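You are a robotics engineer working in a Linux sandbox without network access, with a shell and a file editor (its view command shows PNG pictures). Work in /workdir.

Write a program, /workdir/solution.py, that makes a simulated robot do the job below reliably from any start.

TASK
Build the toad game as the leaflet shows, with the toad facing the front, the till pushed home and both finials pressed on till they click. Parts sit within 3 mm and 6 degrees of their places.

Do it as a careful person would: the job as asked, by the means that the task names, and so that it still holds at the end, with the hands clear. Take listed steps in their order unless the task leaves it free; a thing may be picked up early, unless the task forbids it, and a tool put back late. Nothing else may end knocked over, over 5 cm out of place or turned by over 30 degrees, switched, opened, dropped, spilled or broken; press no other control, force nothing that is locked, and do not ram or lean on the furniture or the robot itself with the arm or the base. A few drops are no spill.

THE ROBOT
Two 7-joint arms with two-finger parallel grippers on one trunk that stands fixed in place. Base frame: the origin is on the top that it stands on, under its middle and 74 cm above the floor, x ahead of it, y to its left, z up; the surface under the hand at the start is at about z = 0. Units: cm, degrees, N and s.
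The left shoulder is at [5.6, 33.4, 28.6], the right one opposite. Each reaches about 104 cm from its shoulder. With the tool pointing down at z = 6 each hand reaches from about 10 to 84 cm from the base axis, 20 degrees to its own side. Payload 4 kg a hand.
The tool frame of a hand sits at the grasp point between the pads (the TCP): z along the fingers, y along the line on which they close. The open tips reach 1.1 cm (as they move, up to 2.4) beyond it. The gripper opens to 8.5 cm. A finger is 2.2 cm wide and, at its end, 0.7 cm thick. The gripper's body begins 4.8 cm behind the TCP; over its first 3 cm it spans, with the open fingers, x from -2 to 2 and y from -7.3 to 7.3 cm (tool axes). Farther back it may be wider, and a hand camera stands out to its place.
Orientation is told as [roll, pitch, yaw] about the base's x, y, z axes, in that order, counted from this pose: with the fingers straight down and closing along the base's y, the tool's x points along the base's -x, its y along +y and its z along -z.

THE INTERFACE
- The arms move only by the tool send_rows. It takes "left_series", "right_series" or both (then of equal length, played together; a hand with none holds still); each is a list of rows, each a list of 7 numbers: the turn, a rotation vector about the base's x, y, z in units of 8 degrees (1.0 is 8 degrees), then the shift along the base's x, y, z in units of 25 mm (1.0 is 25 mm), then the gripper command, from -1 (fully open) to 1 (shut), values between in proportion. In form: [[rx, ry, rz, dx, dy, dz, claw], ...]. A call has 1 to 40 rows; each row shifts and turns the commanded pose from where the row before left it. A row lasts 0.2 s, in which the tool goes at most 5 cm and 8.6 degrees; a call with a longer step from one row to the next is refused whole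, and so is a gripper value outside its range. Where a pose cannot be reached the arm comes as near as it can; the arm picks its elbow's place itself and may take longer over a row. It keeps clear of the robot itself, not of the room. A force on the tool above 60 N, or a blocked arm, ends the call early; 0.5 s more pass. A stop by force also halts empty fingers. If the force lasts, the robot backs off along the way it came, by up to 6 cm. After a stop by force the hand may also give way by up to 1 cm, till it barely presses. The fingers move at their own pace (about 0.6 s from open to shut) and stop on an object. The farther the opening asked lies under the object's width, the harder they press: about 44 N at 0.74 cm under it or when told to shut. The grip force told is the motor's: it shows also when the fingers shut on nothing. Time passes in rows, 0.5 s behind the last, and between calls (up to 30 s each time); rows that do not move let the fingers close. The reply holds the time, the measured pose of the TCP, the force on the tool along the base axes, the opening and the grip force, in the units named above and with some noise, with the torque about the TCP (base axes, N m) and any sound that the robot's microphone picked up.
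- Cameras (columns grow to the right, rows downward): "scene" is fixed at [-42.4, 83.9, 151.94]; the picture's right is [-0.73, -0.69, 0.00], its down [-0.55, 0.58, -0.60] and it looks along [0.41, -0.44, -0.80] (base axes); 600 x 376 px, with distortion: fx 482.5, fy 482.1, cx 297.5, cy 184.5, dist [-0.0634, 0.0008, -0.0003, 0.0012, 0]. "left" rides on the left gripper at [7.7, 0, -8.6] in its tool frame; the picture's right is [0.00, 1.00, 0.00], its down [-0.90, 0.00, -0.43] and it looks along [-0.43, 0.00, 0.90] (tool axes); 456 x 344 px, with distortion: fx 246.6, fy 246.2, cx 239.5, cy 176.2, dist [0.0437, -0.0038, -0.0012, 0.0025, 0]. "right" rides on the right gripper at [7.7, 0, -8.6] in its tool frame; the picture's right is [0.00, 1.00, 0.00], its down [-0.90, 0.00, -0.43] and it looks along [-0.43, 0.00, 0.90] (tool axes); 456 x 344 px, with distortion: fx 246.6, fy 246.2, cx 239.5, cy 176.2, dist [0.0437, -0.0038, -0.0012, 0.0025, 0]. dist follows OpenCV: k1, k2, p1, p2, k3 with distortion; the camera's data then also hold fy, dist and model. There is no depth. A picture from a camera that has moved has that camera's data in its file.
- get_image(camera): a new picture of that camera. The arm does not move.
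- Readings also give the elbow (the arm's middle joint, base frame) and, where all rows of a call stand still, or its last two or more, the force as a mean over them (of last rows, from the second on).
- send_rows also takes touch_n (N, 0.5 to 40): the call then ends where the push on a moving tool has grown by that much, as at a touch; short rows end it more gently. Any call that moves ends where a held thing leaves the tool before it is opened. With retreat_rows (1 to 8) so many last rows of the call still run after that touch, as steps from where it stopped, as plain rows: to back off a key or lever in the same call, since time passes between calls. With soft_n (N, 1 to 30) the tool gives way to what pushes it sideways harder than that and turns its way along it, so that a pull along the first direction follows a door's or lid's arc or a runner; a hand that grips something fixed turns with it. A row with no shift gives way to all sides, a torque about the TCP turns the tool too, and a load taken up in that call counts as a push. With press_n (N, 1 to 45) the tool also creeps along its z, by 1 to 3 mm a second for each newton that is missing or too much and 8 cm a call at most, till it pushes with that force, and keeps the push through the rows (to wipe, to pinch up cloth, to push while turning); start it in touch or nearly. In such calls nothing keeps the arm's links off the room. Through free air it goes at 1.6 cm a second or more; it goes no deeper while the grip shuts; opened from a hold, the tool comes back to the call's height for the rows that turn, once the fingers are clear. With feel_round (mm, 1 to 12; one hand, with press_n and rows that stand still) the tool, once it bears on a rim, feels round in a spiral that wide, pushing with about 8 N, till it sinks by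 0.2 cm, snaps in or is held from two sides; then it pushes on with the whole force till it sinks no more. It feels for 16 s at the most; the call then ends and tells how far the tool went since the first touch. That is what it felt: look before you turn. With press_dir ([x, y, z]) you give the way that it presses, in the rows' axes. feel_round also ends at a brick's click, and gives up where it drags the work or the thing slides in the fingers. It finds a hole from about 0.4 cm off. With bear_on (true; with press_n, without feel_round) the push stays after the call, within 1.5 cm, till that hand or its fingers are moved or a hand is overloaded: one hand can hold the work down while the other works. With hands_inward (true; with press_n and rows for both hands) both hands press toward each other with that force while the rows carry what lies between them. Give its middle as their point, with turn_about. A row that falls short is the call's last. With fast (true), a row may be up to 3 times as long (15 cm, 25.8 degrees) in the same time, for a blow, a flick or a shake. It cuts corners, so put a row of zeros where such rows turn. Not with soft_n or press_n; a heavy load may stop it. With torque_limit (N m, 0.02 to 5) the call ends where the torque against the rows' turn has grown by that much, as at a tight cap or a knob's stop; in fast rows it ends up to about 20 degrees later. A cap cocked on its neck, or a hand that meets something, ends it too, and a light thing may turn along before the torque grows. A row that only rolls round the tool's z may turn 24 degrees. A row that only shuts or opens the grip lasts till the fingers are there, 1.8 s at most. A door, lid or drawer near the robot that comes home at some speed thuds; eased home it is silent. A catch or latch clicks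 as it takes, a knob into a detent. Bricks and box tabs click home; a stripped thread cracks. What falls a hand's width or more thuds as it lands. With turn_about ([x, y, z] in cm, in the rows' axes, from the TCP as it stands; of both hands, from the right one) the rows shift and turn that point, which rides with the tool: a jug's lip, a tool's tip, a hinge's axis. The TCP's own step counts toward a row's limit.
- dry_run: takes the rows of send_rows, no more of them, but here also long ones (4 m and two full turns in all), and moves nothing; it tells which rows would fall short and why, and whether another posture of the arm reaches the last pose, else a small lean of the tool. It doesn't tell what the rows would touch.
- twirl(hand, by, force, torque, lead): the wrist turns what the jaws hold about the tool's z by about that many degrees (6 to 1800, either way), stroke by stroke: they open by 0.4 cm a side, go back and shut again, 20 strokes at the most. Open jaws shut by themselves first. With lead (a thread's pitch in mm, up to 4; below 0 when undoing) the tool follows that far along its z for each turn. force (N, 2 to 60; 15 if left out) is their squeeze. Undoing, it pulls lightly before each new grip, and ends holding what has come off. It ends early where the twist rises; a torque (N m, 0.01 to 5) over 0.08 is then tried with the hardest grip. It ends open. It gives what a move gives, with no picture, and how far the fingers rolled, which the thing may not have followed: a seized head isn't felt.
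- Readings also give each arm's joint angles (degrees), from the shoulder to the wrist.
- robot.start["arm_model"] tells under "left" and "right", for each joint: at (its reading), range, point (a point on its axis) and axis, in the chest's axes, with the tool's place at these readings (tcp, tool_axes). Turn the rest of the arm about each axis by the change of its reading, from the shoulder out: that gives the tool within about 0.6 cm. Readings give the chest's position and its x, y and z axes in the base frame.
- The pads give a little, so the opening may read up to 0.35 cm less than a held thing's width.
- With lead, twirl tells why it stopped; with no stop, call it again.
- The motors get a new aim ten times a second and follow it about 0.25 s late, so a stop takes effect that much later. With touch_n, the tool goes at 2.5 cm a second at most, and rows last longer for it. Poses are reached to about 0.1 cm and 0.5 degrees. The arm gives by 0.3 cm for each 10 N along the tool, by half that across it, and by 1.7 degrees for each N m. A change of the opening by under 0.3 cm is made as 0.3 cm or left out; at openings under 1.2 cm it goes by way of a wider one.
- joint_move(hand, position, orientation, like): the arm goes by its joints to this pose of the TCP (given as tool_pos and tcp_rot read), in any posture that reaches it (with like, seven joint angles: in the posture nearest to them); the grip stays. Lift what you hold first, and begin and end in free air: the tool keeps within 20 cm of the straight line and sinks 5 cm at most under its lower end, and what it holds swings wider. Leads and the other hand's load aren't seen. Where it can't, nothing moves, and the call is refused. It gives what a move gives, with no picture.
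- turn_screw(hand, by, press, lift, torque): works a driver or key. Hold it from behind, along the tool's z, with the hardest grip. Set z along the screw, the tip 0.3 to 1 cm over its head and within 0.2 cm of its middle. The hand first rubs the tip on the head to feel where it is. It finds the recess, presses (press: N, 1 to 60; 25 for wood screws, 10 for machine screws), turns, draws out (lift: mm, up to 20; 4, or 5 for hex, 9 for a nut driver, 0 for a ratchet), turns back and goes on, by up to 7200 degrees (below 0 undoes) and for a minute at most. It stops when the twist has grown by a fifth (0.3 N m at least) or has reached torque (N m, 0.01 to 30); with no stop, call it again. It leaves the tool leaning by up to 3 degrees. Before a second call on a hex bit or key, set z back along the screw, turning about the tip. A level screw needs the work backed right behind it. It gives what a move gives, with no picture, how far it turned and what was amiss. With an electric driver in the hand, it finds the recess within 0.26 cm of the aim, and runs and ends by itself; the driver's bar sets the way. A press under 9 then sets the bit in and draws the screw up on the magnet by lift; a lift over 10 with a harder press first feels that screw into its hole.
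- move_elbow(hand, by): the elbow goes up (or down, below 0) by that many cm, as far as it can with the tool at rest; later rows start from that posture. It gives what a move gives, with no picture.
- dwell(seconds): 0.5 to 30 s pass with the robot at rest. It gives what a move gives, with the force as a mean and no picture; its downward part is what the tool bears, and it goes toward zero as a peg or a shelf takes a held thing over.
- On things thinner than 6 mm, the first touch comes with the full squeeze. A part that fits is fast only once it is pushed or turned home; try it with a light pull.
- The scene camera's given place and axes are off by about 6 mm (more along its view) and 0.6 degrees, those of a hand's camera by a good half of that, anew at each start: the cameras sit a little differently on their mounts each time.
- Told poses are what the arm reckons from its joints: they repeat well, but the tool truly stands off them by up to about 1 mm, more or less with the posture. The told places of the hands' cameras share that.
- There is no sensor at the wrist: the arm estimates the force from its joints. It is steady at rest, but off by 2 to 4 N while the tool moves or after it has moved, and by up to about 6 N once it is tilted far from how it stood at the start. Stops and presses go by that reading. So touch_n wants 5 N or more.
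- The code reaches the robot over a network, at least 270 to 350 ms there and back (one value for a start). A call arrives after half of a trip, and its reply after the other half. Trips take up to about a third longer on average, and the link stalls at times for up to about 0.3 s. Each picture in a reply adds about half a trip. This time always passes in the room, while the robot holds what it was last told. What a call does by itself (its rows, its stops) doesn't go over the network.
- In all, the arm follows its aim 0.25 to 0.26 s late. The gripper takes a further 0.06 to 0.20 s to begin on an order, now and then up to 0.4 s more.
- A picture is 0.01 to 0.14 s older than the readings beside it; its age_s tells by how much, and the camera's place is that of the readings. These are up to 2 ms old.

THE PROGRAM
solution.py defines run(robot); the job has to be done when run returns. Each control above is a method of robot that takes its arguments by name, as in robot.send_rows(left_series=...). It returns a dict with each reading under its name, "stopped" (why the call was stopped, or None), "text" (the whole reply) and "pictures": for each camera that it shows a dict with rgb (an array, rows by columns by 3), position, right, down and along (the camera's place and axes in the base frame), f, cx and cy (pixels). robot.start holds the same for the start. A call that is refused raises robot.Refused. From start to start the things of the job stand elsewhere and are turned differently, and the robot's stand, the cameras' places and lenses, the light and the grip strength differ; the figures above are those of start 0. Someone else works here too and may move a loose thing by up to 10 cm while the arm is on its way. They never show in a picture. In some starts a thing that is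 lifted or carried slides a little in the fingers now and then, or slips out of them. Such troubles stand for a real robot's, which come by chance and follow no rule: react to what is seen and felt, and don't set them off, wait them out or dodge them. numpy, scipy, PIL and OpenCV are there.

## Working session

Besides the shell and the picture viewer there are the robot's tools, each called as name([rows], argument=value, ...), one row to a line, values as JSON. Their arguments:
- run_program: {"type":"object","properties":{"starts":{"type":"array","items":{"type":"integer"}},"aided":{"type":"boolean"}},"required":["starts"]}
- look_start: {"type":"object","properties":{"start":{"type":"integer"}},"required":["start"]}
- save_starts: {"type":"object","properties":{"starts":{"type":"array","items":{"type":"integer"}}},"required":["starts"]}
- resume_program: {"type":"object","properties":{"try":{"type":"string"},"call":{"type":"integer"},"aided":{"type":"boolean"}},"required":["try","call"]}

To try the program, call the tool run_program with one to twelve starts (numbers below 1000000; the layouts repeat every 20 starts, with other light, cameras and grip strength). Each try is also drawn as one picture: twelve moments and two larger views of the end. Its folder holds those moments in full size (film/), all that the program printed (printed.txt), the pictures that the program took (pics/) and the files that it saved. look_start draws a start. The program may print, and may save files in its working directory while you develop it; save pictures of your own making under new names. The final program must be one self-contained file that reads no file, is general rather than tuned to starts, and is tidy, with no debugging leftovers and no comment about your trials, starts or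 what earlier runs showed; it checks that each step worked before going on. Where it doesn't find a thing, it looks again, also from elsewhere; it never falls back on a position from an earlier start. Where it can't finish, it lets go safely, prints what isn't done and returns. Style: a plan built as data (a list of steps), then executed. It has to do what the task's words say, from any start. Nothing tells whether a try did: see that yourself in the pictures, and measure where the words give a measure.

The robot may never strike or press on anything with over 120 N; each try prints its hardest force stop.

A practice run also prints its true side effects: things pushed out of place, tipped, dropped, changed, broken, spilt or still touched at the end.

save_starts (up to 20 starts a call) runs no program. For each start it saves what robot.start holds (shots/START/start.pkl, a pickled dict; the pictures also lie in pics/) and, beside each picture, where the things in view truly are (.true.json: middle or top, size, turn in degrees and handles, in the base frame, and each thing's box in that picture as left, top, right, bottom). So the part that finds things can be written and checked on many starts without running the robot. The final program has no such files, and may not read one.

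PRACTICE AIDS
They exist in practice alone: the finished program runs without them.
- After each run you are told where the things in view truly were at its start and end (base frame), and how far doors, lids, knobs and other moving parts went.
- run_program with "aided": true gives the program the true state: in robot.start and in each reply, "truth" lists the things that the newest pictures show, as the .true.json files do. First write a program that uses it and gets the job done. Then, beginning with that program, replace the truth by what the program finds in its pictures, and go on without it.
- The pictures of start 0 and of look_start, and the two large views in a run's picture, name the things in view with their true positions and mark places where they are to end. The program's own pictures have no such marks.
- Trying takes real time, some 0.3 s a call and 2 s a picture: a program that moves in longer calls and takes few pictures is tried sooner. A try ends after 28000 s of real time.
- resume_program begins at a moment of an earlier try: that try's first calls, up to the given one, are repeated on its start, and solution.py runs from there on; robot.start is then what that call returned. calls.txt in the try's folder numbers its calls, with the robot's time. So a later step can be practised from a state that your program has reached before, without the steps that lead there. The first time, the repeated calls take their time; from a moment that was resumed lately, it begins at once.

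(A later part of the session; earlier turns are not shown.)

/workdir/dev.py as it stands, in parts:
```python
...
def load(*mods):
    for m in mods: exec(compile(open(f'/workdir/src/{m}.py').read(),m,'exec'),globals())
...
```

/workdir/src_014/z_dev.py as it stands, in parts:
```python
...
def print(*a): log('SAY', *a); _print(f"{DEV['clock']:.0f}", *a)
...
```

```bash
cd /workdir && cat src/o_build.py src/z_dev.py
```

```text
MOST_TRIES = 12


class Builder(Workshop):
    """Carries out the steps of the plan."""

    def planner(self, part, step, cabinet=None):
        return Planner(self.scene, self.arms, part, step, self.scene.cabinet if cabinet is None else cabinet)

    @property
    def holder(self):
        return next((arm for arm in self.arms if arm.part), None)

    def undone(self, plan):
        return [step for step in plan if step.name not in self.scene.fitted or not self.scene.fitted[step.name].fast]

    def build(self, plan):
        """Works through the plan. It is done when a last look shows every part in its seat."""
        tries = Counter()
        while True:
            step = next(iter(self.undone(plan)), None)
            name = step.name if step else "last look"
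            tries[name] += 1
            if tries[name] > MOST_TRIES:
                return
            try:
                self.regain()
                if step:
                    self.advance(step)
                else:
                    self.review()
                    if not self.undone(plan):
                        return
            except (Setback, self.robot.Refused) as setback:
                print(f"{name}: {setback}")

    def advance(self, step):
        """Brings a step on by one carry, and makes its part fast once it is in."""
        if step.name not in self.scene.fitted:
            try:
                self.deliver(self.holder or self.fetch(step), step)
            except Askew as setback:
                print(f"{step.name}: {setback}")
                self.set_aside(self.holder, step)
        else:
            part = self.scene.fitted[step.name]
            (self.push_home if step.action == "push home" else self.press_on)(part)
            part.fast = True

    def withdraw(self):
        """Lets go of what is still held and takes the hands clear."""
        if self.holder:
            with suppress(Setback, self.robot.Refused):
                self.set_aside(self.holder, None)
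        for arm in self.arms * 2:
            with suppress(Setback, self.robot.Refused):
                self.park(arm)

    def regain(self):
        """Finds again what has been moved or has fallen."""
        if self.scene.furnishing["cabinet"].lost:
            self.find_cabinet()
        if any(part.lost for part in self.scene.loose):
            self.search()

    # Taking and leaving parts

    def fetch(self, step):
        """Picks up a part for a step; gives the arm that holds it."""
        planners = [self.planner(part, step) for part in self.scene.loose if part.kind is step.kind]
        if not planners:
            self.search()
            raise Setback("the part wasn't in sight")
        if not planners[0].can_seat():
            self.make_room(planners[0].part, step)
            raise Setback("the cabinet had to be moved")
        for carries in 1, 2, 3:
            if carry := cheapest(planner.carry(planner.part.pose, carries) for planner in planners):
                self.pick_up(carry)
                return carry.arm
        raise Setback("the part can't be reached")

    def pick_up(self, carry):
        arm, part, grip = carry.arm, carry.part, carry.grip
        part.pose = carry.source.pose
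        self.give_turn(arm)
        arm.opening = OPEN
        self.transit(arm, shift(0, 0, 8) @ part.pose @ grip.tool)
        self.confirm(part, arm.look())
        tool = part.pose @ grip.tool
        tips = lowest(gripper_shapes(round(carry.source.opening, 1))[0], tool)
        above = min(apply(part.pose, part.shape.corners)[:, 2].max() - tips + 0.6, 8)
        arm.set_fingers(carry.source.opening)
        arm.close_in(shift(0, 0, above) @ tool)
        arm.feel(tool, 0.5, TOUCH + 1)
        if arm.at(tool, 0.25):
            arm.set_fingers(SHUT)
        closed = arm.tool
        if arm.fits(grip):
            arm.move(2.5 * Z, 0.7)
            if not arm.fits(grip):
                arm.feel(closed)
        if not arm.fits(grip):
            part.lost = True
            arm.set_fingers(carry.source.opening)
            arm.move(8 * Z)
            raise Setback(f"the fingers didn't get hold of the {part.kind.name}")
        arm.part, arm.grip = part, grip._replace(tool=grip.tool @ shift(apply(inv(tool), closed[:3, 3]) * (1, 0, 1)))
        arm.move(5 * Z, 1.5)
        if "red" in part.kind.colours:
            self.track_part(arm, arm.look())

    def confirm(self, part, view):
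        """Measures a part from close by, and makes sure that it and its neighbours haven't been moved."""
        before = part.pose
        for other in self.scene.loose:
            other.lost = length(other.middle - part.middle) < 16 and self.scene.gone(other, [view])
        support = self.scene.refine(part, [view])
        part.lost |= support < 0.2 or apart(before, part.pose)[0] > 0.6
        if any(other.lost for other in self.scene.loose):
            raise Setback("a part has been moved")

    def deliver(self, arm, step):
        """Takes the part in a hand to its seat, or to where it can be taken anew."""
        part, planner = arm.part, self.planner(arm.part, step)
        target = next(filter(None, (planner.onward(arm, arm.grip, carries) for carries in (1, 2, 3))), None)
        if not target:
            raise Askew(f"the {part.kind.name} can't be brought on as it is held")
        if not target.seated:
            return self.set_down(arm, target)
        insert = {"set in": self.set_in, "press on": self.set_in, "slide down": self.slide_down, "push home": self.slide_in}
        seat = inv(self.scene.cabinet) @ target.pose
        self.give_turn(arm)
        insert[step.action](arm, step, seat)
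        self.release(arm, target.opening)
        self.scene.loose.remove(part)
        self.scene.fitted[step.name] = Fitted(part.kind, seat, self.scene.furnishing["cabinet"],
                                              fast=step.action in ("set in", "slide down"))
        if step.action == "push home":
            arm.move(-2 * self.scene.cabinet[:3, 1], 0.8)
        arm.move(3 * Z, 0.8)
        arm.go(raised(arm.sent, OVER_GAME))
        arm.set_fingers(OPEN)
        self.inspect([arm.look()])

    def review(self):
        """Looks the game over from both sides of its front."""
        cabinet = self.scene.furnishing["cabinet"]
        arm = self.looker(cabinet.middle)
        self.inspect(self.views_round(arm, cabinet.middle, 28, heading(cabinet.pose[:3, 1]) + np.array([-45, 45])))

    def inspect(self, views):
        """Strikes from the fitted parts those that the views don't show in their seats."""
        for view in views:
            self.track_cabinet(view)
        for name, part in list(self.scene.fitted.items()):
            if self.scene.gone(part, views):
                del self.scene.fitted[name]
                self.scene.loose.append(Thing(part.kind, part.pose))
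                self.scene.loose[-1].lost = True

    def release(self, arm, opening):
        arm.part = None
        arm.set_fingers(opening)

    def set_aside(self, arm, step):
        target = self.planner(arm.part, step).staging(arm, arm.grip, 0)
        if not target:
            raise Setback("there is no place to set the part down")
        self.set_down(arm, target)

    def set_down(self, arm, target):
        part, tool = arm.part, target.pose @ arm.grip.tool
        self.give_turn(arm)
        self.transit(arm, shift(0, 0, 2 + part.shape.radius) @ tool)
        arm.feel(shift(0, 0, -0.8) @ tool, 0.5)
        self.release(arm, target.opening)
        part.lost = True
        arm.move(7 * Z, 1.5)

    # Bringing parts into their seats

    def aim(self, arm, seat, offset):
        """The tool's pose that puts the part in its seat, but for an offset in the cabinet's frame."""
        return self.scene.cabinet @ shift(offset) @ seat @ arm.grip.tool

    def sight(self, arm):
        view = arm.look()
        self.track_cabinet(view)
        if not arm.fits(arm.grip):
            raise Askew(f"the {arm.part.kind.name} has shifted in the fingers")
        if "red" in arm.part.kind.colours:
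            self.track_part(arm, view)

    def short_by(self, arm, seat, back=Z):
        """How far each corner of the part in the hand still is from its seat, along a direction of the cabinet."""
        part = inv(self.scene.cabinet) @ arm.tool @ inv(arm.grip.tool)
        return (apply(part, arm.part.shape.corners) - apply(seat, arm.part.shape.corners)) @ back

    def set_in(self, arm, step, seat):
        """Lowers a small part into its socket or onto its pin. A touch on the rim tells how deep it then has to go."""
        gate = step.gates[0][2]
        self.transit(arm, self.aim(arm, seat, max(gate + 2, 18.5 - seat[2, 3]) * Z))
        for side in 1, -1, 1:
            self.sight(arm)
            beside = side * np.array(step.beside)
            arm.go(self.aim(arm, seat, beside + (gate + 1.6) * Z))
            arm.feel(self.aim(arm, seat, beside + (gate - 0.7) * Z))
            slid = self.short_by(arm, seat).mean() - gate
            if -0.4 < slid < 1.4:
                arm.grip = arm.grip._replace(tool=arm.grip.tool @ shift(slid * arm.tool[2, :3]))
                arm.move(GAP * Z)
                self.sight(arm)
                arm.close_in(self.aim(arm, seat, (gate + GAP) * Z))
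                arm.feel(self.aim(arm, seat, -0.4 * Z))
                if self.short_by(arm, seat).mean() > 0.28:
                    arm.press(10, feel_round=2)
                    arm.feel(shift(0, 0, -gate - 1) @ arm.sent)
                if self.short_by(arm, seat).mean() < 0.28:
                    return
            arm.move(2.5 * Z, 1)
        raise Askew(f"the {step.name} won't go in")

    def slide_down(self, arm, step, seat):
        """Threads a wall's ends into their grooves and slides it down to the deck."""
        self.transit(arm, self.aim(arm, seat, step.gates[0] + 3.5 * Z))
        self.sight(arm)
        for gate in step.gates:
            if not any(self.thread(arm, seat, gate, width) for width in (0.12, 0.18, 0.18, 0.25)):
                raise Askew(f"the {step.name} won't enter its grooves")
        for _ in range(4):
            arm.feel(self.aim(arm, seat, -0.8 * Z), 0.5, TOUCH + 2)
            self.sight(arm)
            left = self.short_by(arm, seat).mean()
            if left < 0.4:
                return
            arm.glide(self.aim(arm, seat, (left + 0.5) * Z), 0.4, touch_n=2 * TOUCH)
        raise Askew(f"the {step.name} sticks in its grooves")

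    def thread(self, arm, seat, gate, width):
        """Wriggles a wall's foot down into the mouths of its grooves; backs out if it won't enter."""
        arm.feel(self.aim(arm, seat, gate + 1.1 * Z), 0.5)
        self.sight(arm)
        arm.go(self.aim(arm, seat, gate + 0.4 * Z))
        angles, heights = np.linspace(0, 10 * np.pi, 40), np.linspace(0.3, -0.8, 40)
        wriggles = [shift(width * np.sin(a), width * np.cos(a), 0) @ turn(Z, 3.5 * width * np.sin(1.4 * a)) for a in angles]
        arm.play([self.aim(arm, seat @ wriggle, gate + height * Z) for wriggle, height in zip(wriggles, heights)],
                 touch_n=TOUCH + 3)
        arm.feel(self.aim(arm, seat, gate - 1.6 * Z))
        self.sight(arm)
        depth = gate[2] - self.short_by(arm, seat)
        if depth.min() < 0.8:
            arm.move((depth.max() + 1.1) * Z, 0.7)
        return depth.min() >= 0.8

    def slide_in(self, arm, step, seat):
        """Lines the till up before its opening and slides it nearly home."""
        for rise in 0, 0, -0.25, 0.25:
            gate = step.gates[0] + rise * Z
            self.transit(arm, self.aim(arm, seat, gate - GAP * Y + 14 * Z))
            self.sight(arm)
            arm.go(self.aim(arm, seat, gate - GAP * Y + 2 * Z))
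            self.track_part(arm, arm.look())
            try:
                if self.enter(arm, seat, gate):
                    arm.feel(self.aim(arm, seat, (0, -AJAR, 0.1)), 0.4, TOUCH + 5)
                    self.track_cabinet(arm.look())
                    if self.short_by(arm, seat, -Y).mean() < 2.5:
                        return
            finally:
                if arm.part and self.short_by(arm, seat, -Y).mean() >= 2.5:
                    arm.glide(self.aim(arm, seat, gate - GAP * Y), 0.5)
        raise Askew("the till won't go in")

    def enter(self, arm, seat, gate):
        """Leads one corner of the till into the opening, lays it against the side and swings the other in."""
        cocked = seat @ about((5, 6, 0), turn(Z, 4))
        for pose, offset, guarded in ((cocked, (-0.3, -GAP, 0), True), (cocked, (-0.3, 0.45, 0), True),
                                      (cocked, (0.17, 0.45, 0), False), (seat, (0.15, 0.45, 0), True),
                                      (seat, (0.03, 1.6, 0), True)):
            goal = self.aim(arm, pose, gate + offset)
            arm.feel(goal, 0.25) if guarded else arm.glide(goal, 0.15)
            if not arm.at(goal, 0.3, 1.5):
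                return False
        self.sight(arm)
        return self.short_by(arm, seat, -Y).mean() < -gate[1] - 1

    def bring_fingertips(self, poses, lift):
        """Takes the handier arm's shut fingers to above the easiest of some poses; gives that arm and pose."""
        obstacles = self.scene.bodies()
        arm, pose = min(itertools.product(self.arms, poses), key=lambda pair: (
            pair[0].strain(pair[1]) + 2 * pair[0].parked + apart(pair[0].tool, pair[1])[1] / 90
            - 20 * room([shift(0, 0, 0.3) @ pair[1]], SHUT, obstacles, 0.2)))
        self.give_turn(arm)
        arm.opening = SHUT
        self.transit(arm, shift(0, 0, lift) @ pose)
        return arm, pose

    def press_on(self, finial):
        """Presses on a finial's ball with the shut fingers till it clicks."""
        top = apply(finial.pose, (0, 0, FINIAL.high[2])) + fingertip(SHUT) * Z
        arm, pressing = self.bring_fingertips([shift(top) @ turn(Z, yaw) @ DOWN for yaw in range(0, 360, 30)], 2)
        arm.set_fingers(SHUT)
        for force in 25, 45:
            arm.feel(shift(0, 0, -0.4) @ pressing)
            heard = arm.press(force, 6)
            arm.go(shift(0, 0, 1) @ pressing, 1)
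            if "snap" in heard or "click" in heard:
                return
        raise Setback("the finial didn't click")

    def push_home(self, till):
        """Pushes on the till's knob with the shut fingers, a little past where it is home."""
        inward = till.pose[:3, 1]
        arm, start = self.bring_fingertips([till.pose @ shift(0, -6.3, 0.8 + fingertip(SHUT)) @ turn(Z, yaw) @ DOWN
                                            for yaw in (-90, 90)], 10)
        arm.go(start, 0.5, touch_n=TOUCH + 3)
        arm.glide(shift(2.9 * inward) @ start, 0.25, touch_n=30)
        arm.move(-1.5 * inward, 0.8)
        arm.go(raised(arm.sent, OVER_GAME))

    def make_room(self, till, step):
        """Pushes the cabinet back a little, if something stands in the till's way."""
        scene = self.scene
        for distance in np.arange(1, 4.6, 0.5):
            planner = self.planner(till, step, scene.cabinet @ shift(0, distance, 0))
            if clearance([Body(CABINET, planner.cabinet)], planner.around, 1) > 0.3 and planner.can_seat():
                break
        else:
            raise Setback("there is no room at the seat")
        pushers = [(arm, scene.cabinet @ shift(0, -10.1, 4.7 + fingertip(OPEN)) @ turn(Z, yaw) @ DOWN)
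                   for arm in self.arms for yaw in (-90, 90)]
        arm, tool = min(pushers, key=lambda pusher: pusher[0].strain(pusher[1]) + pusher[0].parked
                        - 10 * room([shift(-0.8 * scene.cabinet[:3, 1]) @ pusher[1]], OPEN, planner.around))
        inward = scene.cabinet[:3, 1]
        self.give_turn(arm)
        arm.opening = OPEN
        self.transit(arm, shift(10 * Z - 0.8 * inward) @ tool)
        self.track_cabinet(arm.look())
        arm.go(shift(-0.8 * inward) @ tool, 0.5, touch_n=TOUCH + 3)
        arm.glide(shift((distance + 0.2) * inward) @ tool, 0.3, touch_n=25)
        arm.move(-0.8 * inward)
        arm.move(10 * Z)
        scene.furnishing["cabinet"].lost = True


def run(robot):
    builder = Builder(robot)
    try:
        builder.survey()
        builder.build(PLAN)
    except (Setback, robot.Refused) as setback:
        print(f"Giving up: {setback}")
    builder.withdraw()
    undone = [step.name for step in builder.undone(PLAN)]
    print("Not done: " + ", ".join(undone) if undone else "The toad game is built.")
# ======================= DEV ONLY =======================
import pickle, time, traceback, sys
DEV = dict(n=0, truth=[], clock=0, calls=0, text='')
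LOG = open('log.txt', 'w', buffering=1)
class Budget(BaseException): pass
def fmt(v, d=2): return '[' + ' '.join(f'{x:.{d}f}' for x in np.ravel(v)) + ']'
def caller(k=2):
    f = sys._getframe(k); names = []
    while f and len(names) < 2:
        if f.f_code.co_name not in ('play', 'glide', 'go', 'move', 'wrapped', '<listcomp>', '<lambda>', 'dev_play', 'dev_look', 'dev_measure', 'settle', 'fit'): names.append(f.f_code.co_name)
        f = f.f_back
    return '<'.join(names)
def log(*a): _print(f"{DEV['clock']:.0f}#{DEV['calls']}", *a, file=LOG)
_print = print
def print(*a): log('SAY', *a); _print(f"{DEV['clock']:.0f}", *a)
class Spy:
    def __init__(s, r): s.r = r; s.start = r.start; s.Refused = r.Refused; DEV['keys'] = set(r.start); DEV['t0'] = r.start['clock']
    def __getattr__(s, n):
        def f(**k):
            DEV['calls'] += 1
            if DEV['clock'] - DEV['t0'] > MAX_CLOCK or DEV['n'] > MAX_LOOKS: raise Budget()
            d = getattr(s.r, n)(**k); DEV['clock'] = d.get('clock', DEV['clock']); DEV['reply'] = d; DEV['text'] = d.get('text', '')
            if n == 'get_image': DEV['truth'] = d.get('truth', [])
            if n == 'joint_move': log('JOINT_MOVE', k['hand'], fmt(k['position'], 0), fmt(k['like'], 0))
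            return d
        return f
MAX_CLOCK, MAX_LOOKS = 1200, 150
_play, _look, _measure, _run = Arm.play, Arm.look, measure, run
def dev_play(s, poses, **o):
    try: ok = _play(s, poses, **o)
    finally:
        extra = [l[:160] for l in DEV['text'].split('\n') if l.split(':')[0] not in DEV['keys'] and 'joints allow' not in l and 'mean force' not in l and 'changed by as much' not in l and l.strip()]
        log(s.side[0], caller(), len(poses), *[f'{k}={v}' for k, v in o.items() if k != 'touch_n'], fmt(s.tool[:3, 3]), 'e', fmt((poses[-1] - s.tool)[:3, 3]), f'{apart(s.tool, poses[-1])[1]:.1f}', 'F', fmt(s.force, 0), 'g', s.gap,
            *(['q', fmt(s.angles, 0)] if 'transit' in caller() else []), 'TOUCH' if s.stopped and 'changed by' in s.stopped else '', *extra)
    return ok
def truth_of(s):
    t = [t for t in DEV['truth'] if s.part and s.part.kind.name in t['name'].replace('toad game', '')]
    if not t: return ''
    t = min(t, key=lambda t: length(s.part.middle - t['centre']))
    return f"true-est {fmt(s.tool[:3, :3].T @ (t['centre'] - s.part.middle))} tilt {t['tilt']}/{slope(s.part.pose[:3, 2]):.1f} yaw {t['yaw']}/{heading(s.part.pose[:3, 0]):.1f}"
def dev_look(s):
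    v = _look(s); DEV['n'] += 1; v.number = DEV['n']; p = DEV['reply']['pictures'][s.side]; B = DEV['builder']
    pickle.dump(dict(picture=p, reading=s.tool, side=s.side, gap=s.gap, mount=s.camera.mount, error=s.camera.error, cream=s.camera.cream, truth=DEV['truth'], where=caller(), calls=DEV['calls'],
                     things=[(t.kind.name, t.pose) for t in [*B.scene.furnishing.values(), *B.scene.loose]], fitted=[(n, t.kind.name, t.seat) for n, t in B.scene.fitted.items()],
                     held=s.part and (s.part.kind.name, s.grip.tool, s.grip.width)), open(f"v{DEV['n']:03d}.pkl", 'wb'))
    log('LOOK', DEV['n'], s.side[0], caller(), truth_of(s))
    return v
def dev_measure(sightings, *a, **k):
    f = _measure(sightings, *a, **k); DEV['found'] = f; shape = sightings[0].shape
    name = [n for n, kind in {**FURNISHING, **KINDS}.items() if kind.shape is shape][0]
    if 'track_part' not in caller(): log('   measure', name, caller(), fmt(f.values[:15] if len(f.values) > 6 else f.values[f.doubts > 0]), f'sup {f.support:.2f}')
    return f
Arm.play, Arm.look, measure = dev_play, dev_look, dev_measure
def wrap(cls, name, say):
    old = getattr(cls, name)
    def wrapped(s, *a, **k):
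        t = time.process_time(); r = old(s, *a, **k); m = say(s, a, r)
        if m is not None: log('  ', name, m, f'({time.process_time() - t:.1f}s)' if time.process_time() - t > 1 else '')
        return r
    setattr(cls, name, wrapped)
_track = Workshop.track_part
def dev_track(s, arm, *a, **k):
    g = arm.grip.tool; t = time.process_time()
    try: _track(s, arm, *a, **k)
    finally:
        m = arm.part.shape.middle
        log('   held', arm.part.kind.name, 'moved', fmt(apply(inv(arm.grip.tool), m) - apply(inv(g), m)), fmt(rotvec(inv(arm.grip.tool) @ g), 1), f"sup {DEV['found'].support:.2f}", truth_of(arm), f'({time.process_time() - t:.1f}s)')
Workshop.track_part = dev_track
def save_state(s, a, r):
    sc = s.scene
    pickle.dump(dict(arms={m.side: (m.offset, m.camera.mount, m.camera.error, m.camera.cream, m.parked) for m in s.arms},
                     things=[(t.kind.name, t.pose) for t in [*sc.furnishing.values(), *sc.loose]], fitted=[(n, t.kind.name, t.seat) for n, t in sc.fitted.items()]), open(f"state{DEV['calls']}.pkl", 'wb'))
    return f'======== {a[0].name} {a[0].name in sc.fitted}'
wrap(Builder, 'advance', save_state)
RESUME = None
ONLY = []
if ONLY: PLAN[:] = [s for s in PLAN if s.name in ONLY]
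def restore(s):
    d = pickle.load(open(RESUME, 'rb')); sc = s.scene
    for m in s.arms:
        m.offset, m.camera.mount, m.camera.error, m.camera.cream, m.parked = d['arms'][m.side]; m.read(s.robot.start)
    for k, T in d['things']:
        if k in FURNISHING: sc.furnishing[k] = Thing(FURNISHING[k], T)
        else: sc.loose.append(Thing(KINDS[k], T))
    sc.fitted = {n: Fitted(KINDS[k], T, sc.furnishing['cabinet']) for n, k, T in d['fitted']}
if RESUME: Workshop.survey = restore
wrap(Builder, 'short_by', lambda s, a, r: f'{r.mean():.2f} {r.min():.2f} {r.max():.2f}')
wrap(Scene, 'gone', lambda s, a, r: f'{a[0].kind.name} {r} {fmt(s.agreement(*a)[1:3])}' if r or s.agreement(*a).share < .4 and s.agreement(*a).seen > .5 else None)
wrap(Scene, 'find_parts', lambda s, a, r: ' '.join(f'{p.kind.name}{fmt(p.middle, 1)}/{slope(p.pose[:3, 2]):.0f}' for p in s.loose))
wrap(Scene, 'find_furnishing', lambda s, a, r: f'{a[0].name} {r and fmt(s.furnishing[a[0].name].middle, 1)}')
_regain = Builder.regain
def dev_regain(s):
    for p in s.scene.loose:
        if p.lost and p.middle[2] > 6 and not getattr(p, 'shot', 0):
            p.shot = 1; m = p.middle; log('FALLEN', p.kind.name, fmt(m, 1))
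            s.views_round(s.looker(m), m, 28, (-90, 0, 90, 180))
            log('LANDED', [(t['name'], t['centre'], t['tilt'], t['yaw']) for t in DEV['truth'] if p.kind.name in t['name'].replace('toad game', '')])
    _regain(s)
Builder.regain = dev_regain
_init = Workshop.__init__
def dev_init(s, robot): DEV['builder'] = s; _init(s, robot)
Workshop.__init__ = dev_init
def run(robot):
    try: _run(Spy(robot))
    except BaseException: print(traceback.format_exc()[-900:])
    log('END')
```

```bash
cd /workdir && cat dev.py t5.py lg.sh t30.py; ls runs
```

```text
import os,pickle,glob,json,sys,time
def load(*mods):
    for m in mods: exec(compile(open(f'/workdir/src/{m}.py').read(),m,'exec'),globals())
load('a_base','b_shape','c_models','c2_parts','d_view','e_scene','k_kin','l_arm','m_plan')
def pose_of(d,side):
    T=shift(d[side+'_tool_pos']); T[:3,:3]=Rotation.from_euler('xyz',d[side+'_tcp_rot'],degrees=True).as_matrix(); return T@DOWN
CAMS={}
def VW(run,n,cal=None):
    d=pickle.load(open(f'{run}/{n}.pkl','rb')); side,p=list(d['pictures'].items())[0]
    st=int(run.split('start')[-1])
    if (st,side) not in CAMS:
        f=f'{run}/start.pkl' if os.path.exists(f'{run}/start.pkl') else f'/workdir/shots/{st}/start.pkl'
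        s0=pickle.load(open(f,'rb')); CAMS[st,side]=Camera(s0['pictures'][side],pose_of(s0,side))
    if cal is not None: CAMS[st,side].error=cal
    v=View(p,CAMS[st,side],d['last'][side+'_finger_gap'] if 'last' in d else 8.5)
    v.rgb=p['rgb']; v.name=n; v.side=side; return v
def contour(shape,pose,v,outer=False):
    e=shape.edges; eye=apply(inv(pose),v.pose[:3,3]); r=unit(eye-e.points)
    a=(r*e.first).sum(1); b=(r*e.second).sum(1); k=np.flatnonzero(a*b<0)
    k=k[shape.entry(eye,e.points[k])[0]>1-.05/length(eye-e.points[k])]
    return k
def crop(v,bodies,centre,half,size=400,gain=.8):
    uv=v.project(np.array(centre,float)); h=half*246/apply(inv(v.pose),centre)[2]
    z=size/2/h; M=np.array([[z,0,size/2-z*uv[0]],[0,z,size/2-z*uv[1]]])
    im=cv2.warpAffine(v.rgb,M,(size,size),flags=cv2.INTER_CUBIC)[...,::-1]
    im=np.ascontiguousarray((255*np.clip(im/max(1,np.percentile(im,99.8)),0,1)**gain).astype(np.uint8))
    for sh,T in bodies:
        for p in v.project(apply(T,sh.edges.points[contour(sh,T,v)]))@M[:,:2].T+M[:,2]:
            cv2.circle(im,tuple(np.int32(p*8)),9,(255,40,0),-1,cv2.LINE_AA,3)
    cv2.putText(im,getattr(v,'name',''),(3,12),0,.45,(0,255,255),1); return im
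def sheet(ims,out,cols=4):
    ims=list(ims)
    while len(ims)%cols: ims.append(ims[0]*0)
    cv2.imwrite(out,np.vstack([np.hstack(ims[i:i+cols]) for i in range(0,len(ims),cols)]))
SH={'toad game cabinet':CABINET,'back wall':BACK_WALL,'side wall':SIDE_WALL,'brass toad':TOAD,'brass mill':MILL,'brass bridge':BRIDGE,'score till':TILL,'brass finial':FINIAL,'toad game leaflet':LEAFLET,'brass parts board':BOARD}
def truth_bodies(things):
    out=[]
    for t in things:
        n=t['name']; sh=SH.get(n,RACK); R=turn(Z,t['yaw']+(90 if 'rack' in n else 0))
        if 'finial' in n and t['tilt']>30: R=None
        if R is None: out.append((n,None,shift(t['centre']))); continue
        out.append((n,sh,shift(t['centre'])@R@shift(-sh.middle)))
    return out
def layout(s):
    th=[]
    for f in sorted(glob.glob(f'/workdir/shots/{s%20}/pics/*.true.json')):
        for t in json.load(open(f))['things']:
            if not any(u['name']==t['name'] and u['centre']==t['centre'] for u in th): th.append(t)
    return th
COL=dict(table=(40,60,110),wood=(120,170,220),brass=(0,255,255),cream=(220,255,220),green=(0,170,0),red=(60,0,255),paper=(255,200,200))
def classes(v):
    return np.uint8(np.clip(sum(v.chance[c][...,None]*np.array(k) for c,k in COL.items())*(.5+.5*v.open[...,None]),0,255))
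class Fake:
    def __init__(s,st): s.start=pickle.load(open(f'/workdir/shots/{st}/start.pkl','rb'))
def true_scene(s):
    sc=Scene()
    for t in layout(s):
        n=t['name']; R=turn(Z,t['yaw']+(90 if 'rack' in n else 0))
        k=[k for k in [*FURNISHING.values(),*KINDS.values()] if k.name in n.replace('toad game','').replace('wall board','')][0]
        if 'finial' in n and t['tilt']>30: R=turn(Z,t['yaw']+90)@turn(X,t['tilt'])
        T=shift(t['centre'])@R@shift(-k.shape.middle)
        if 'finial' in n and t['tilt']>30: T=shift(0,0,(0.8 if t['centre'][2]>1.6 else 0)-lowest(k.shape,T))@T
        if k.name in FURNISHING: sc.furnishing[k.name]=Thing(k,T)
        else: sc.loose.append(Thing(k,T))
    return sc

ALLK={**FURNISHING,**KINDS}
def PV(run,n):
    d=pickle.load(open(f'/workdir/runs/{run}/v{n:03d}.pkl','rb'))
    c=Camera.__new__(Camera); c.mount,c.error,c.cream=d['mount'],d['error'],d['cream']
    v=View(d['picture'],c,d['gap'],d.get('reading')); v.rgb=d['picture']['rgb']; v.name=str(n); v.d=d
    sc=Scene()
    for k,T in d['things']:
        if k in FURNISHING: sc.furnishing[k]=Thing(ALLK[k],T)
        else: sc.loose.append(Thing(ALLK[k],T))
    sc.fitted={(f[0] if len(f)>2 else i):Fitted(ALLK[f[-2]],f[-1],sc.furnishing['cabinet']) for i,f in enumerate(d['fitted'])}
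    v.scene=sc; return v
def full(v,bodies=None,z=1.5,gain=.8):
    im=cv2.resize(v.rgb,None,fx=z,fy=z,interpolation=cv2.INTER_CUBIC)[...,::-1]
    im=np.ascontiguousarray((255*np.clip(im/max(1,np.percentile(im,99.8)),0,1)**gain).astype(np.uint8))
    for sh,T in (v.scene.bodies() if bodies is None else bodies):
        P=apply(T,sh.edges.points[contour(sh,T,v)]); P=P[(P-v.eye)@v.pose[:3,2]>1]
        for p in (v.project(P)+.5)*z-.5:
            cv2.circle(im,tuple(np.int32(p*8)),9,(255,40,0),-1,cv2.LINE_AA,3)
    cv2.putText(im,v.name,(3,14),0,.55,(0,255,255),1); return im
from dev import *
for s in eval(sys.argv[1]):
    sc=true_scene(s); r=Fake(s); arms=[Arm(r,'left'),Arm(r,'right')]; arms[0].parked=True; out=[]; t0=time.time()
    for step in PLAN:
        for k in range(4):
            Ps=[Planner(sc,arms,p,step,sc.cabinet) for p in sc.loose if p.kind is step.kind]
            if not Ps[0].can_seat():
                for d in np.arange(1,4.6,.5):
                    P=Planner(sc,arms,Ps[0].part,step,sc.cabinet@shift(0,d,0))
                    if clearance([Body(CABINET,P.cabinet)],P.around,1)>.3 and P.can_seat(): break
                else: out.append('NOROOM'); break
                sc.furnishing['cabinet'].pose=P.cabinet; out.append(f'SHIFT {d}'); continue
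            for n in 1,2,3:
                if c:=cheapest(P.carry(P.part.pose,n) for P in Ps): break
            if not c: out.append(f'{step.name}:NONE'); break
            P=[P for P in Ps if P.part is c.part][0]
            h=P.onward(c.arm,c.grip,n); lean=lambda h:slope(-(h.pose@c.grip.tool)[:3,2])
            if c.cost>3.2 or not h.seated or step.name=='till': out.append(f"{step.name.split()[-1][:3]}:{c.arm.side[0]}{c.cost:.1f}"+(f'/{lean(c.source):.0f}>{lean(h):.0f}' if lean(c.source)+lean(h)>1 else '')+(f' o{c.source.opening-c.grip.width:.1f}' if c.source.opening-c.grip.width<1.5 else '')+(f' p{h.opening-c.grip.width:.1f}' if h.opening-c.grip.width<1.5 else '')+('' if h.seated else f' @{h.pose[:2,3].round()}'))
            for a in arms: a.parked=a is not c.arm
            if h.seated: sc.loose.remove(c.part); sc.fitted[step.name]=Fitted(step.kind,step.seat,sc.furnishing['cabinet']); break
            up=slope(h.pose[:3,2])<30
            c.part.pose=shift(*h.pose[:2,3],0) if up and step.kind.name=='finial' else h.pose
    print(s,f'{time.time()-t0:.0f}s',' | '.join(out),flush=True)
#!/bin/bash
# lg.sh run from to
awk -F'#' -v a=$2 -v b=$3 '$1>=a && $1<=b' /workdir/runs/$1/log.txt | sed 's/ q \[[^]]*\]//' | cut -c1-${4:-170}
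from dev import *
L=eval(sys.argv[1]); ov=len(sys.argv)<3
ims=[]
for r,n in L:
    v=PV(r if isinstance(r,str) else f'014_start{r}',n); v.name=f'{r}:{n}'; ims.append(full(v,None if ov else [],z=1.4))
sheet(ims,'tmp/a.png',2)
002_start0
003_start0
004_start0
005_start0
006_start12
006_start13
006_start6
006_start9
007_start1
007_start3
008_start3
009_start3
010_start0
010_start1
010_start2
010_start4
011_start0
011_start1
012_start0
012_start1
012_start4
013_start0
013_start17
013_start4
013_start6
014_start21
014_start22
014_start23
014_start26
014_start27
014_start29
014_start30
014_start32
014_start34
014_start36
014_start38
014_start39
```

```bash
cd /workdir && for s in 21 22 23 26 27 29 30 32 34 36 38 39; do echo "== $s"; head -c 900 runs/014_start$s/printed.txt; done
```

```text
== 21
670 The toad game is built.
== 22
188 left bridge: the right hand didn't get where it was sent
470 right side wall: the side wall has shifted in the fingers
638 right finial: the finial slipped out of the fingers
807 till: the part can't be reached
807 till: the part can't be reached
807 till: the part can't be reached
807 till: the part can't be reached
807 till: the part can't be reached
807 till: the part can't be reached
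807 till: the part can't be reached
807 till: the part can't be reached
807 till: the part can't be reached
807 till: the part can't be reached
807 till: the part can't be reached
821 Not done: till
== 23
319 back wall: the part can't be reached
319 back wall: the part can't be reached
319 back wall: the part can't be reached
319 back wall: the part can't be reached
319 back wall: the part can't be reached
319 back wall: the part can't be reached
319 back wall: the part can't be reached
319 back wall: the part can't be reached
319 back wall: the part can't be reached
319 back wall: the part can't be reached
319 back wall: the part can't be reached
319 back wall: the part can't be reached
332 Not done: back wall, left side wall, right side wall, left finial, right finial, till
== 26
221 left bridge: the fingers didn't get hold of the bridge
247 left bridge: the fingers didn't get hold of the bridge
272 left bridge: the fingers didn't get hold of the bridge
296 left bridge: the fingers didn't get hold of the bridge
325 left bridge: the fingers didn't get hold of the bridge
349 left bridge: the fingers didn't get hold of the bridge
374 left bridge: the fingers didn't get hold of the bridge
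399 left bridge: the fingers didn't get hold of the bridge
428 left bridge: the fingers didn't get hold of the bridge
452 left bridge: the fingers didn't get hold of the bridge
478 left bridge: the fingers didn't get hold of the bridge
503 left bridge: the fingers didn't get hold of the bridge
515 Not done: left bridge, right bridge, back wall, left side wall, right side wall, left finial, right finial, till
== 27
515 right finial: the part can't be reached
515 right finial: the part can't be reached
515 right finial: the part can't be reached
515 right finial: the part can't be reached
515 right finial: the part can't be reached
515 right finial: the part can't be reached
515 right finial: the part can't be reached
515 right finial: the part can't be reached
515 right finial: the part can't be reached
515 right finial: the part can't be reached
515 right finial: the part can't be reached
515 right finial: the part can't be reached
523 Not done: right finial, till
== 29
629 left finial: the cabinet isn't where it was
705 right finial: a part has been moved
722 right finial: a part has been moved
951 till: the cabinet isn't where it was
1003 till: the till has shifted in the fingers
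1065 till: a part has been moved
1098 till: a part has been moved
1130 till: a part has been moved
1163 till: a part has been moved
1196 till: a part has been moved
1201 )
    ~~~~~~~~~~~~^^^^^^^
  File "solution.py", line 1408, in explore
    views = [self.view(arm, point, height, yaw) for yaw in ((180, 90) if arm is self.left else (180, -30))]
             ~~~~~~~~~^^^^^^^^^^^^^^^^^^^^^^^^^
  File "solution.py", line 1354, in view
    return arm.look()
           ~~~~~~~~^^
  File "solution.py", line 1859, in dev_look
    v = _look(s); DEV['n'] += 1; v.number = DEV['n']; p = DEV['reply']['pictures'][s.side]; B = DEV['builder']
  File "solution.py", line 1049, in look
    re== 30
664 toad: a part has been moved
732 toad: a part has been moved
806 toad: the part can't be reached
806 toad: the part can't be reached
806 toad: the part can't be reached
806 toad: the part can't be reached
806 toad: the part can't be reached
806 toad: the part can't be reached
806 toad: the part can't be reached
806 toad: the part can't be reached
806 toad: the part can't be reached
819 Not done: toad, left finial, right finial, till
== 32
368 left side wall: the side wall has shifted in the fingers
722 right finial: the part can't be reached
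722 right finial: the part can't be reached
722 right finial: the part can't be reached
722 right finial: the part can't be reached
722 right finial: the part can't be reached
722 right finial: the part can't be reached
722 right finial: the part can't be reached
722 right finial: the part can't be reached
722 right finial: the part can't be reached
722 right finial: the part can't be reached
722 right finial: the part can't be reached
722 right finial: the part can't be reached
732 Not done: right finial, till
== 34
390 left side wall: the side wall has shifted in the fingers
804 The toad game is built.
== 36
736 The toad game is built.
== 38
358 left side wall: the side wall has shifted in the fingers
435 left side wall: the side wall has shifted in the fingers
517 left side wall: the side wall has shifted in the fingers
596 left side wall: the side wall has shifted in the fingers
673 left side wall: the side wall has shifted in the fingers
775 left side wall: the side wall has shifted in the fingers
860 left side wall: the side wall has shifted in the fingers
943 left side wall: the side wall has shifted in the fingers
1032 left side wall: the side wall has shifted in the fingers
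1154 left side wall: the left side wall sticks in its grooves
1206 ^^^^^^^^^^^^^^^^^^^^^^^^^^^^^^^^^
  File "solution.py", line 1593, in deliver
    insert[step.action](arm, step, seat)
    ~~~~~~~~~~~~~~~~~~~^^^^^^^^^^^^^^^^^
  File "solution.py", line 1686, in slide_down
    self.sight(arm)
    ~~~~~~~~~~^^^^^
  File "solution.py", line 1647, in == 39
197 left bridge: the fingers didn't get hold of the bridge
204 left bridge: the part can't be reached
204 left bridge: the part can't be reached
204 left bridge: the part can't be reached
204 left bridge: the part can't be reached
204 left bridge: the part can't be reached
204 left bridge: the part can't be reached
204 left bridge: the part can't be reached
204 left bridge: the part can't be reached
204 left bridge: the part can't be reached
204 left bridge: the part can't be reached
204 left bridge: the part can't be reached
226 Not done: left bridge, right bridge, back wall, left side wall, right side wall, left finial, right finial, till
```

```bash
cd /workdir && ls runs/014_start22 | head -20; ls runs/014_start22/film | head -20; python - <<'E'
import pickle
d=pickle.load(open('shots/0/start.pkl','rb'))
print(d['arm_model']['left']['range'])
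E
```

```text
calls.txt
film
film.png
log.txt
pics
printed.txt
solution.py
state120.pkl
state147.pkl
state174.pkl
state218.pkl
state254.pkl
state291.pkl
state320.pkl
state328.pkl
state383.pkl
state397.pkl
state428.pkl
state57.pkl
state85.pkl
00_0s.png
01_35s.png
02_84s.png
03_110s.png
04_137s.png
05_194s.png
06_243s.png
07_351s.png
08_448s.png
09_558s.png
10_769s.png
11_821s.png
[[-175.0, 175.0], [-126.0, 126.0], [-175.0, 175.0], [2.0, 145.0], [-175.0, 175.0], [-117.0, 117.0], [-175.0, 175.0]]
```

```bash
cd /workdir && grep -h -E "FALLEN|LANDED" runs/014_start*/log.txt | cut -c1-260; for s in 22 23 27 30 32; do echo == $s; grep -E "find_parts" runs/014_start$s/log.txt | tail -2 | cut -c1-300; done
```

```text
638#337 FALLEN finial [37.3 -12.4 9.1]
661#345 LANDED [('brass finial', [38.8, -9.1, 2.6], 13, 121.0), ('brass finial', [35.3, 8.1, 16.6], 0, -165.0)]
1016#486 FALLEN till [50.9 8.0 8.2]
1035#494 LANDED [('score till', [50.9, 0.9, 1.7], 3, -1.0)]
596#289 FALLEN toad [31.0 -3.2 9.1]
616#297 LANDED [('brass toad', [30.9, -3.0, 9.1], 0, 173.0)]
664#316 FALLEN toad [31.2 -2.3 9.7]
684#324 LANDED [('brass toad', [30.9, -3.0, 9.1], 0, 173.0)]
732#343 FALLEN toad [31.1 -2.2 9.7]
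751#351 LANDED [('brass toad', [30.9, -3.0, 9.1], 0, 173.0)]
== 22
668#349    find_parts till[22.6 -12.2 2.3]/0 finial[38.6 -9.1 2.4]/0 
807#433    find_parts till[23.2 23.2 1.5]/0 
== 23
93#34    find_parts till[26.1 -15.5 2.3]/0 toad[36.3 -10.9 3.5]/0 mill[42.6 -10.9 1.9]/0 bridge[35.3 -25.4 2.7]/0 bridge[36.8 -18.1 2.7]/0 finial[42.0 -17.9 1.8]/98 finial[43.1 -24.0 2.4]/0 
115#42    find_parts till[26.1 -15.5 2.3]/0 toad[36.3 -10.9 3.5]/0 mill[42.6 -10.9 1.9]/0 bridge[35.3 -25.4 2.7]/0 bridge[36.8 -18.1 2.7]/0 finial[42.0 -17.9 1.8]/98 finial[43.1 -24.0 2.4]/0 back wall[32.9 38.2 0.4]/90 side wall[32.0 44.0 0.4]/90 side wall[36.9 33.6 0.4]/90 (1.1s)
== 27
52#17    find_parts back wall[34.0 34.2 5.0]/0 side wall[33.7 28.9 4.6]/0 side wall[33.9 23.2 4.6]/0 (1.4s)
81#27    find_parts back wall[33.9 34.3 5.0]/0 side wall[33.9 28.8 4.6]/0 side wall[34.0 23.3 4.6]/0 till[27.9 -22.1 2.3]/0 toad[36.1 -16.0 3.5]/0 mill[42.7 -16.1 1.9]/0 bridge[29.4 -30.2 2.7]/0 bridge[36.4 -22.7 2.7]/0 finial[43.9 -21.4 1.9]/101 finial[43.1 -29.1 2.4]/0 (3.7s)
== 30
794#367    find_parts till[28.3 -29.8 2.3]/0 finial[43.5 -30.2 2.4]/0 
806#371    find_parts till[28.3 -29.8 2.3]/0 finial[43.5 -30.2 2.4]/0 toad[30.1 -3.6 8.8]/90 
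== 32
600#302    find_parts till[23.3 -26.5 2.3]/0 finial[38.9 -32.1 1.8]/97 finial[39.1 -8.0 1.1]/101 
656#323    find_parts till[23.3 -26.5 2.3]/0 finial[38.9 -32.1 1.8]/97 finial[38.5 -9.3 1.6]/0 
```

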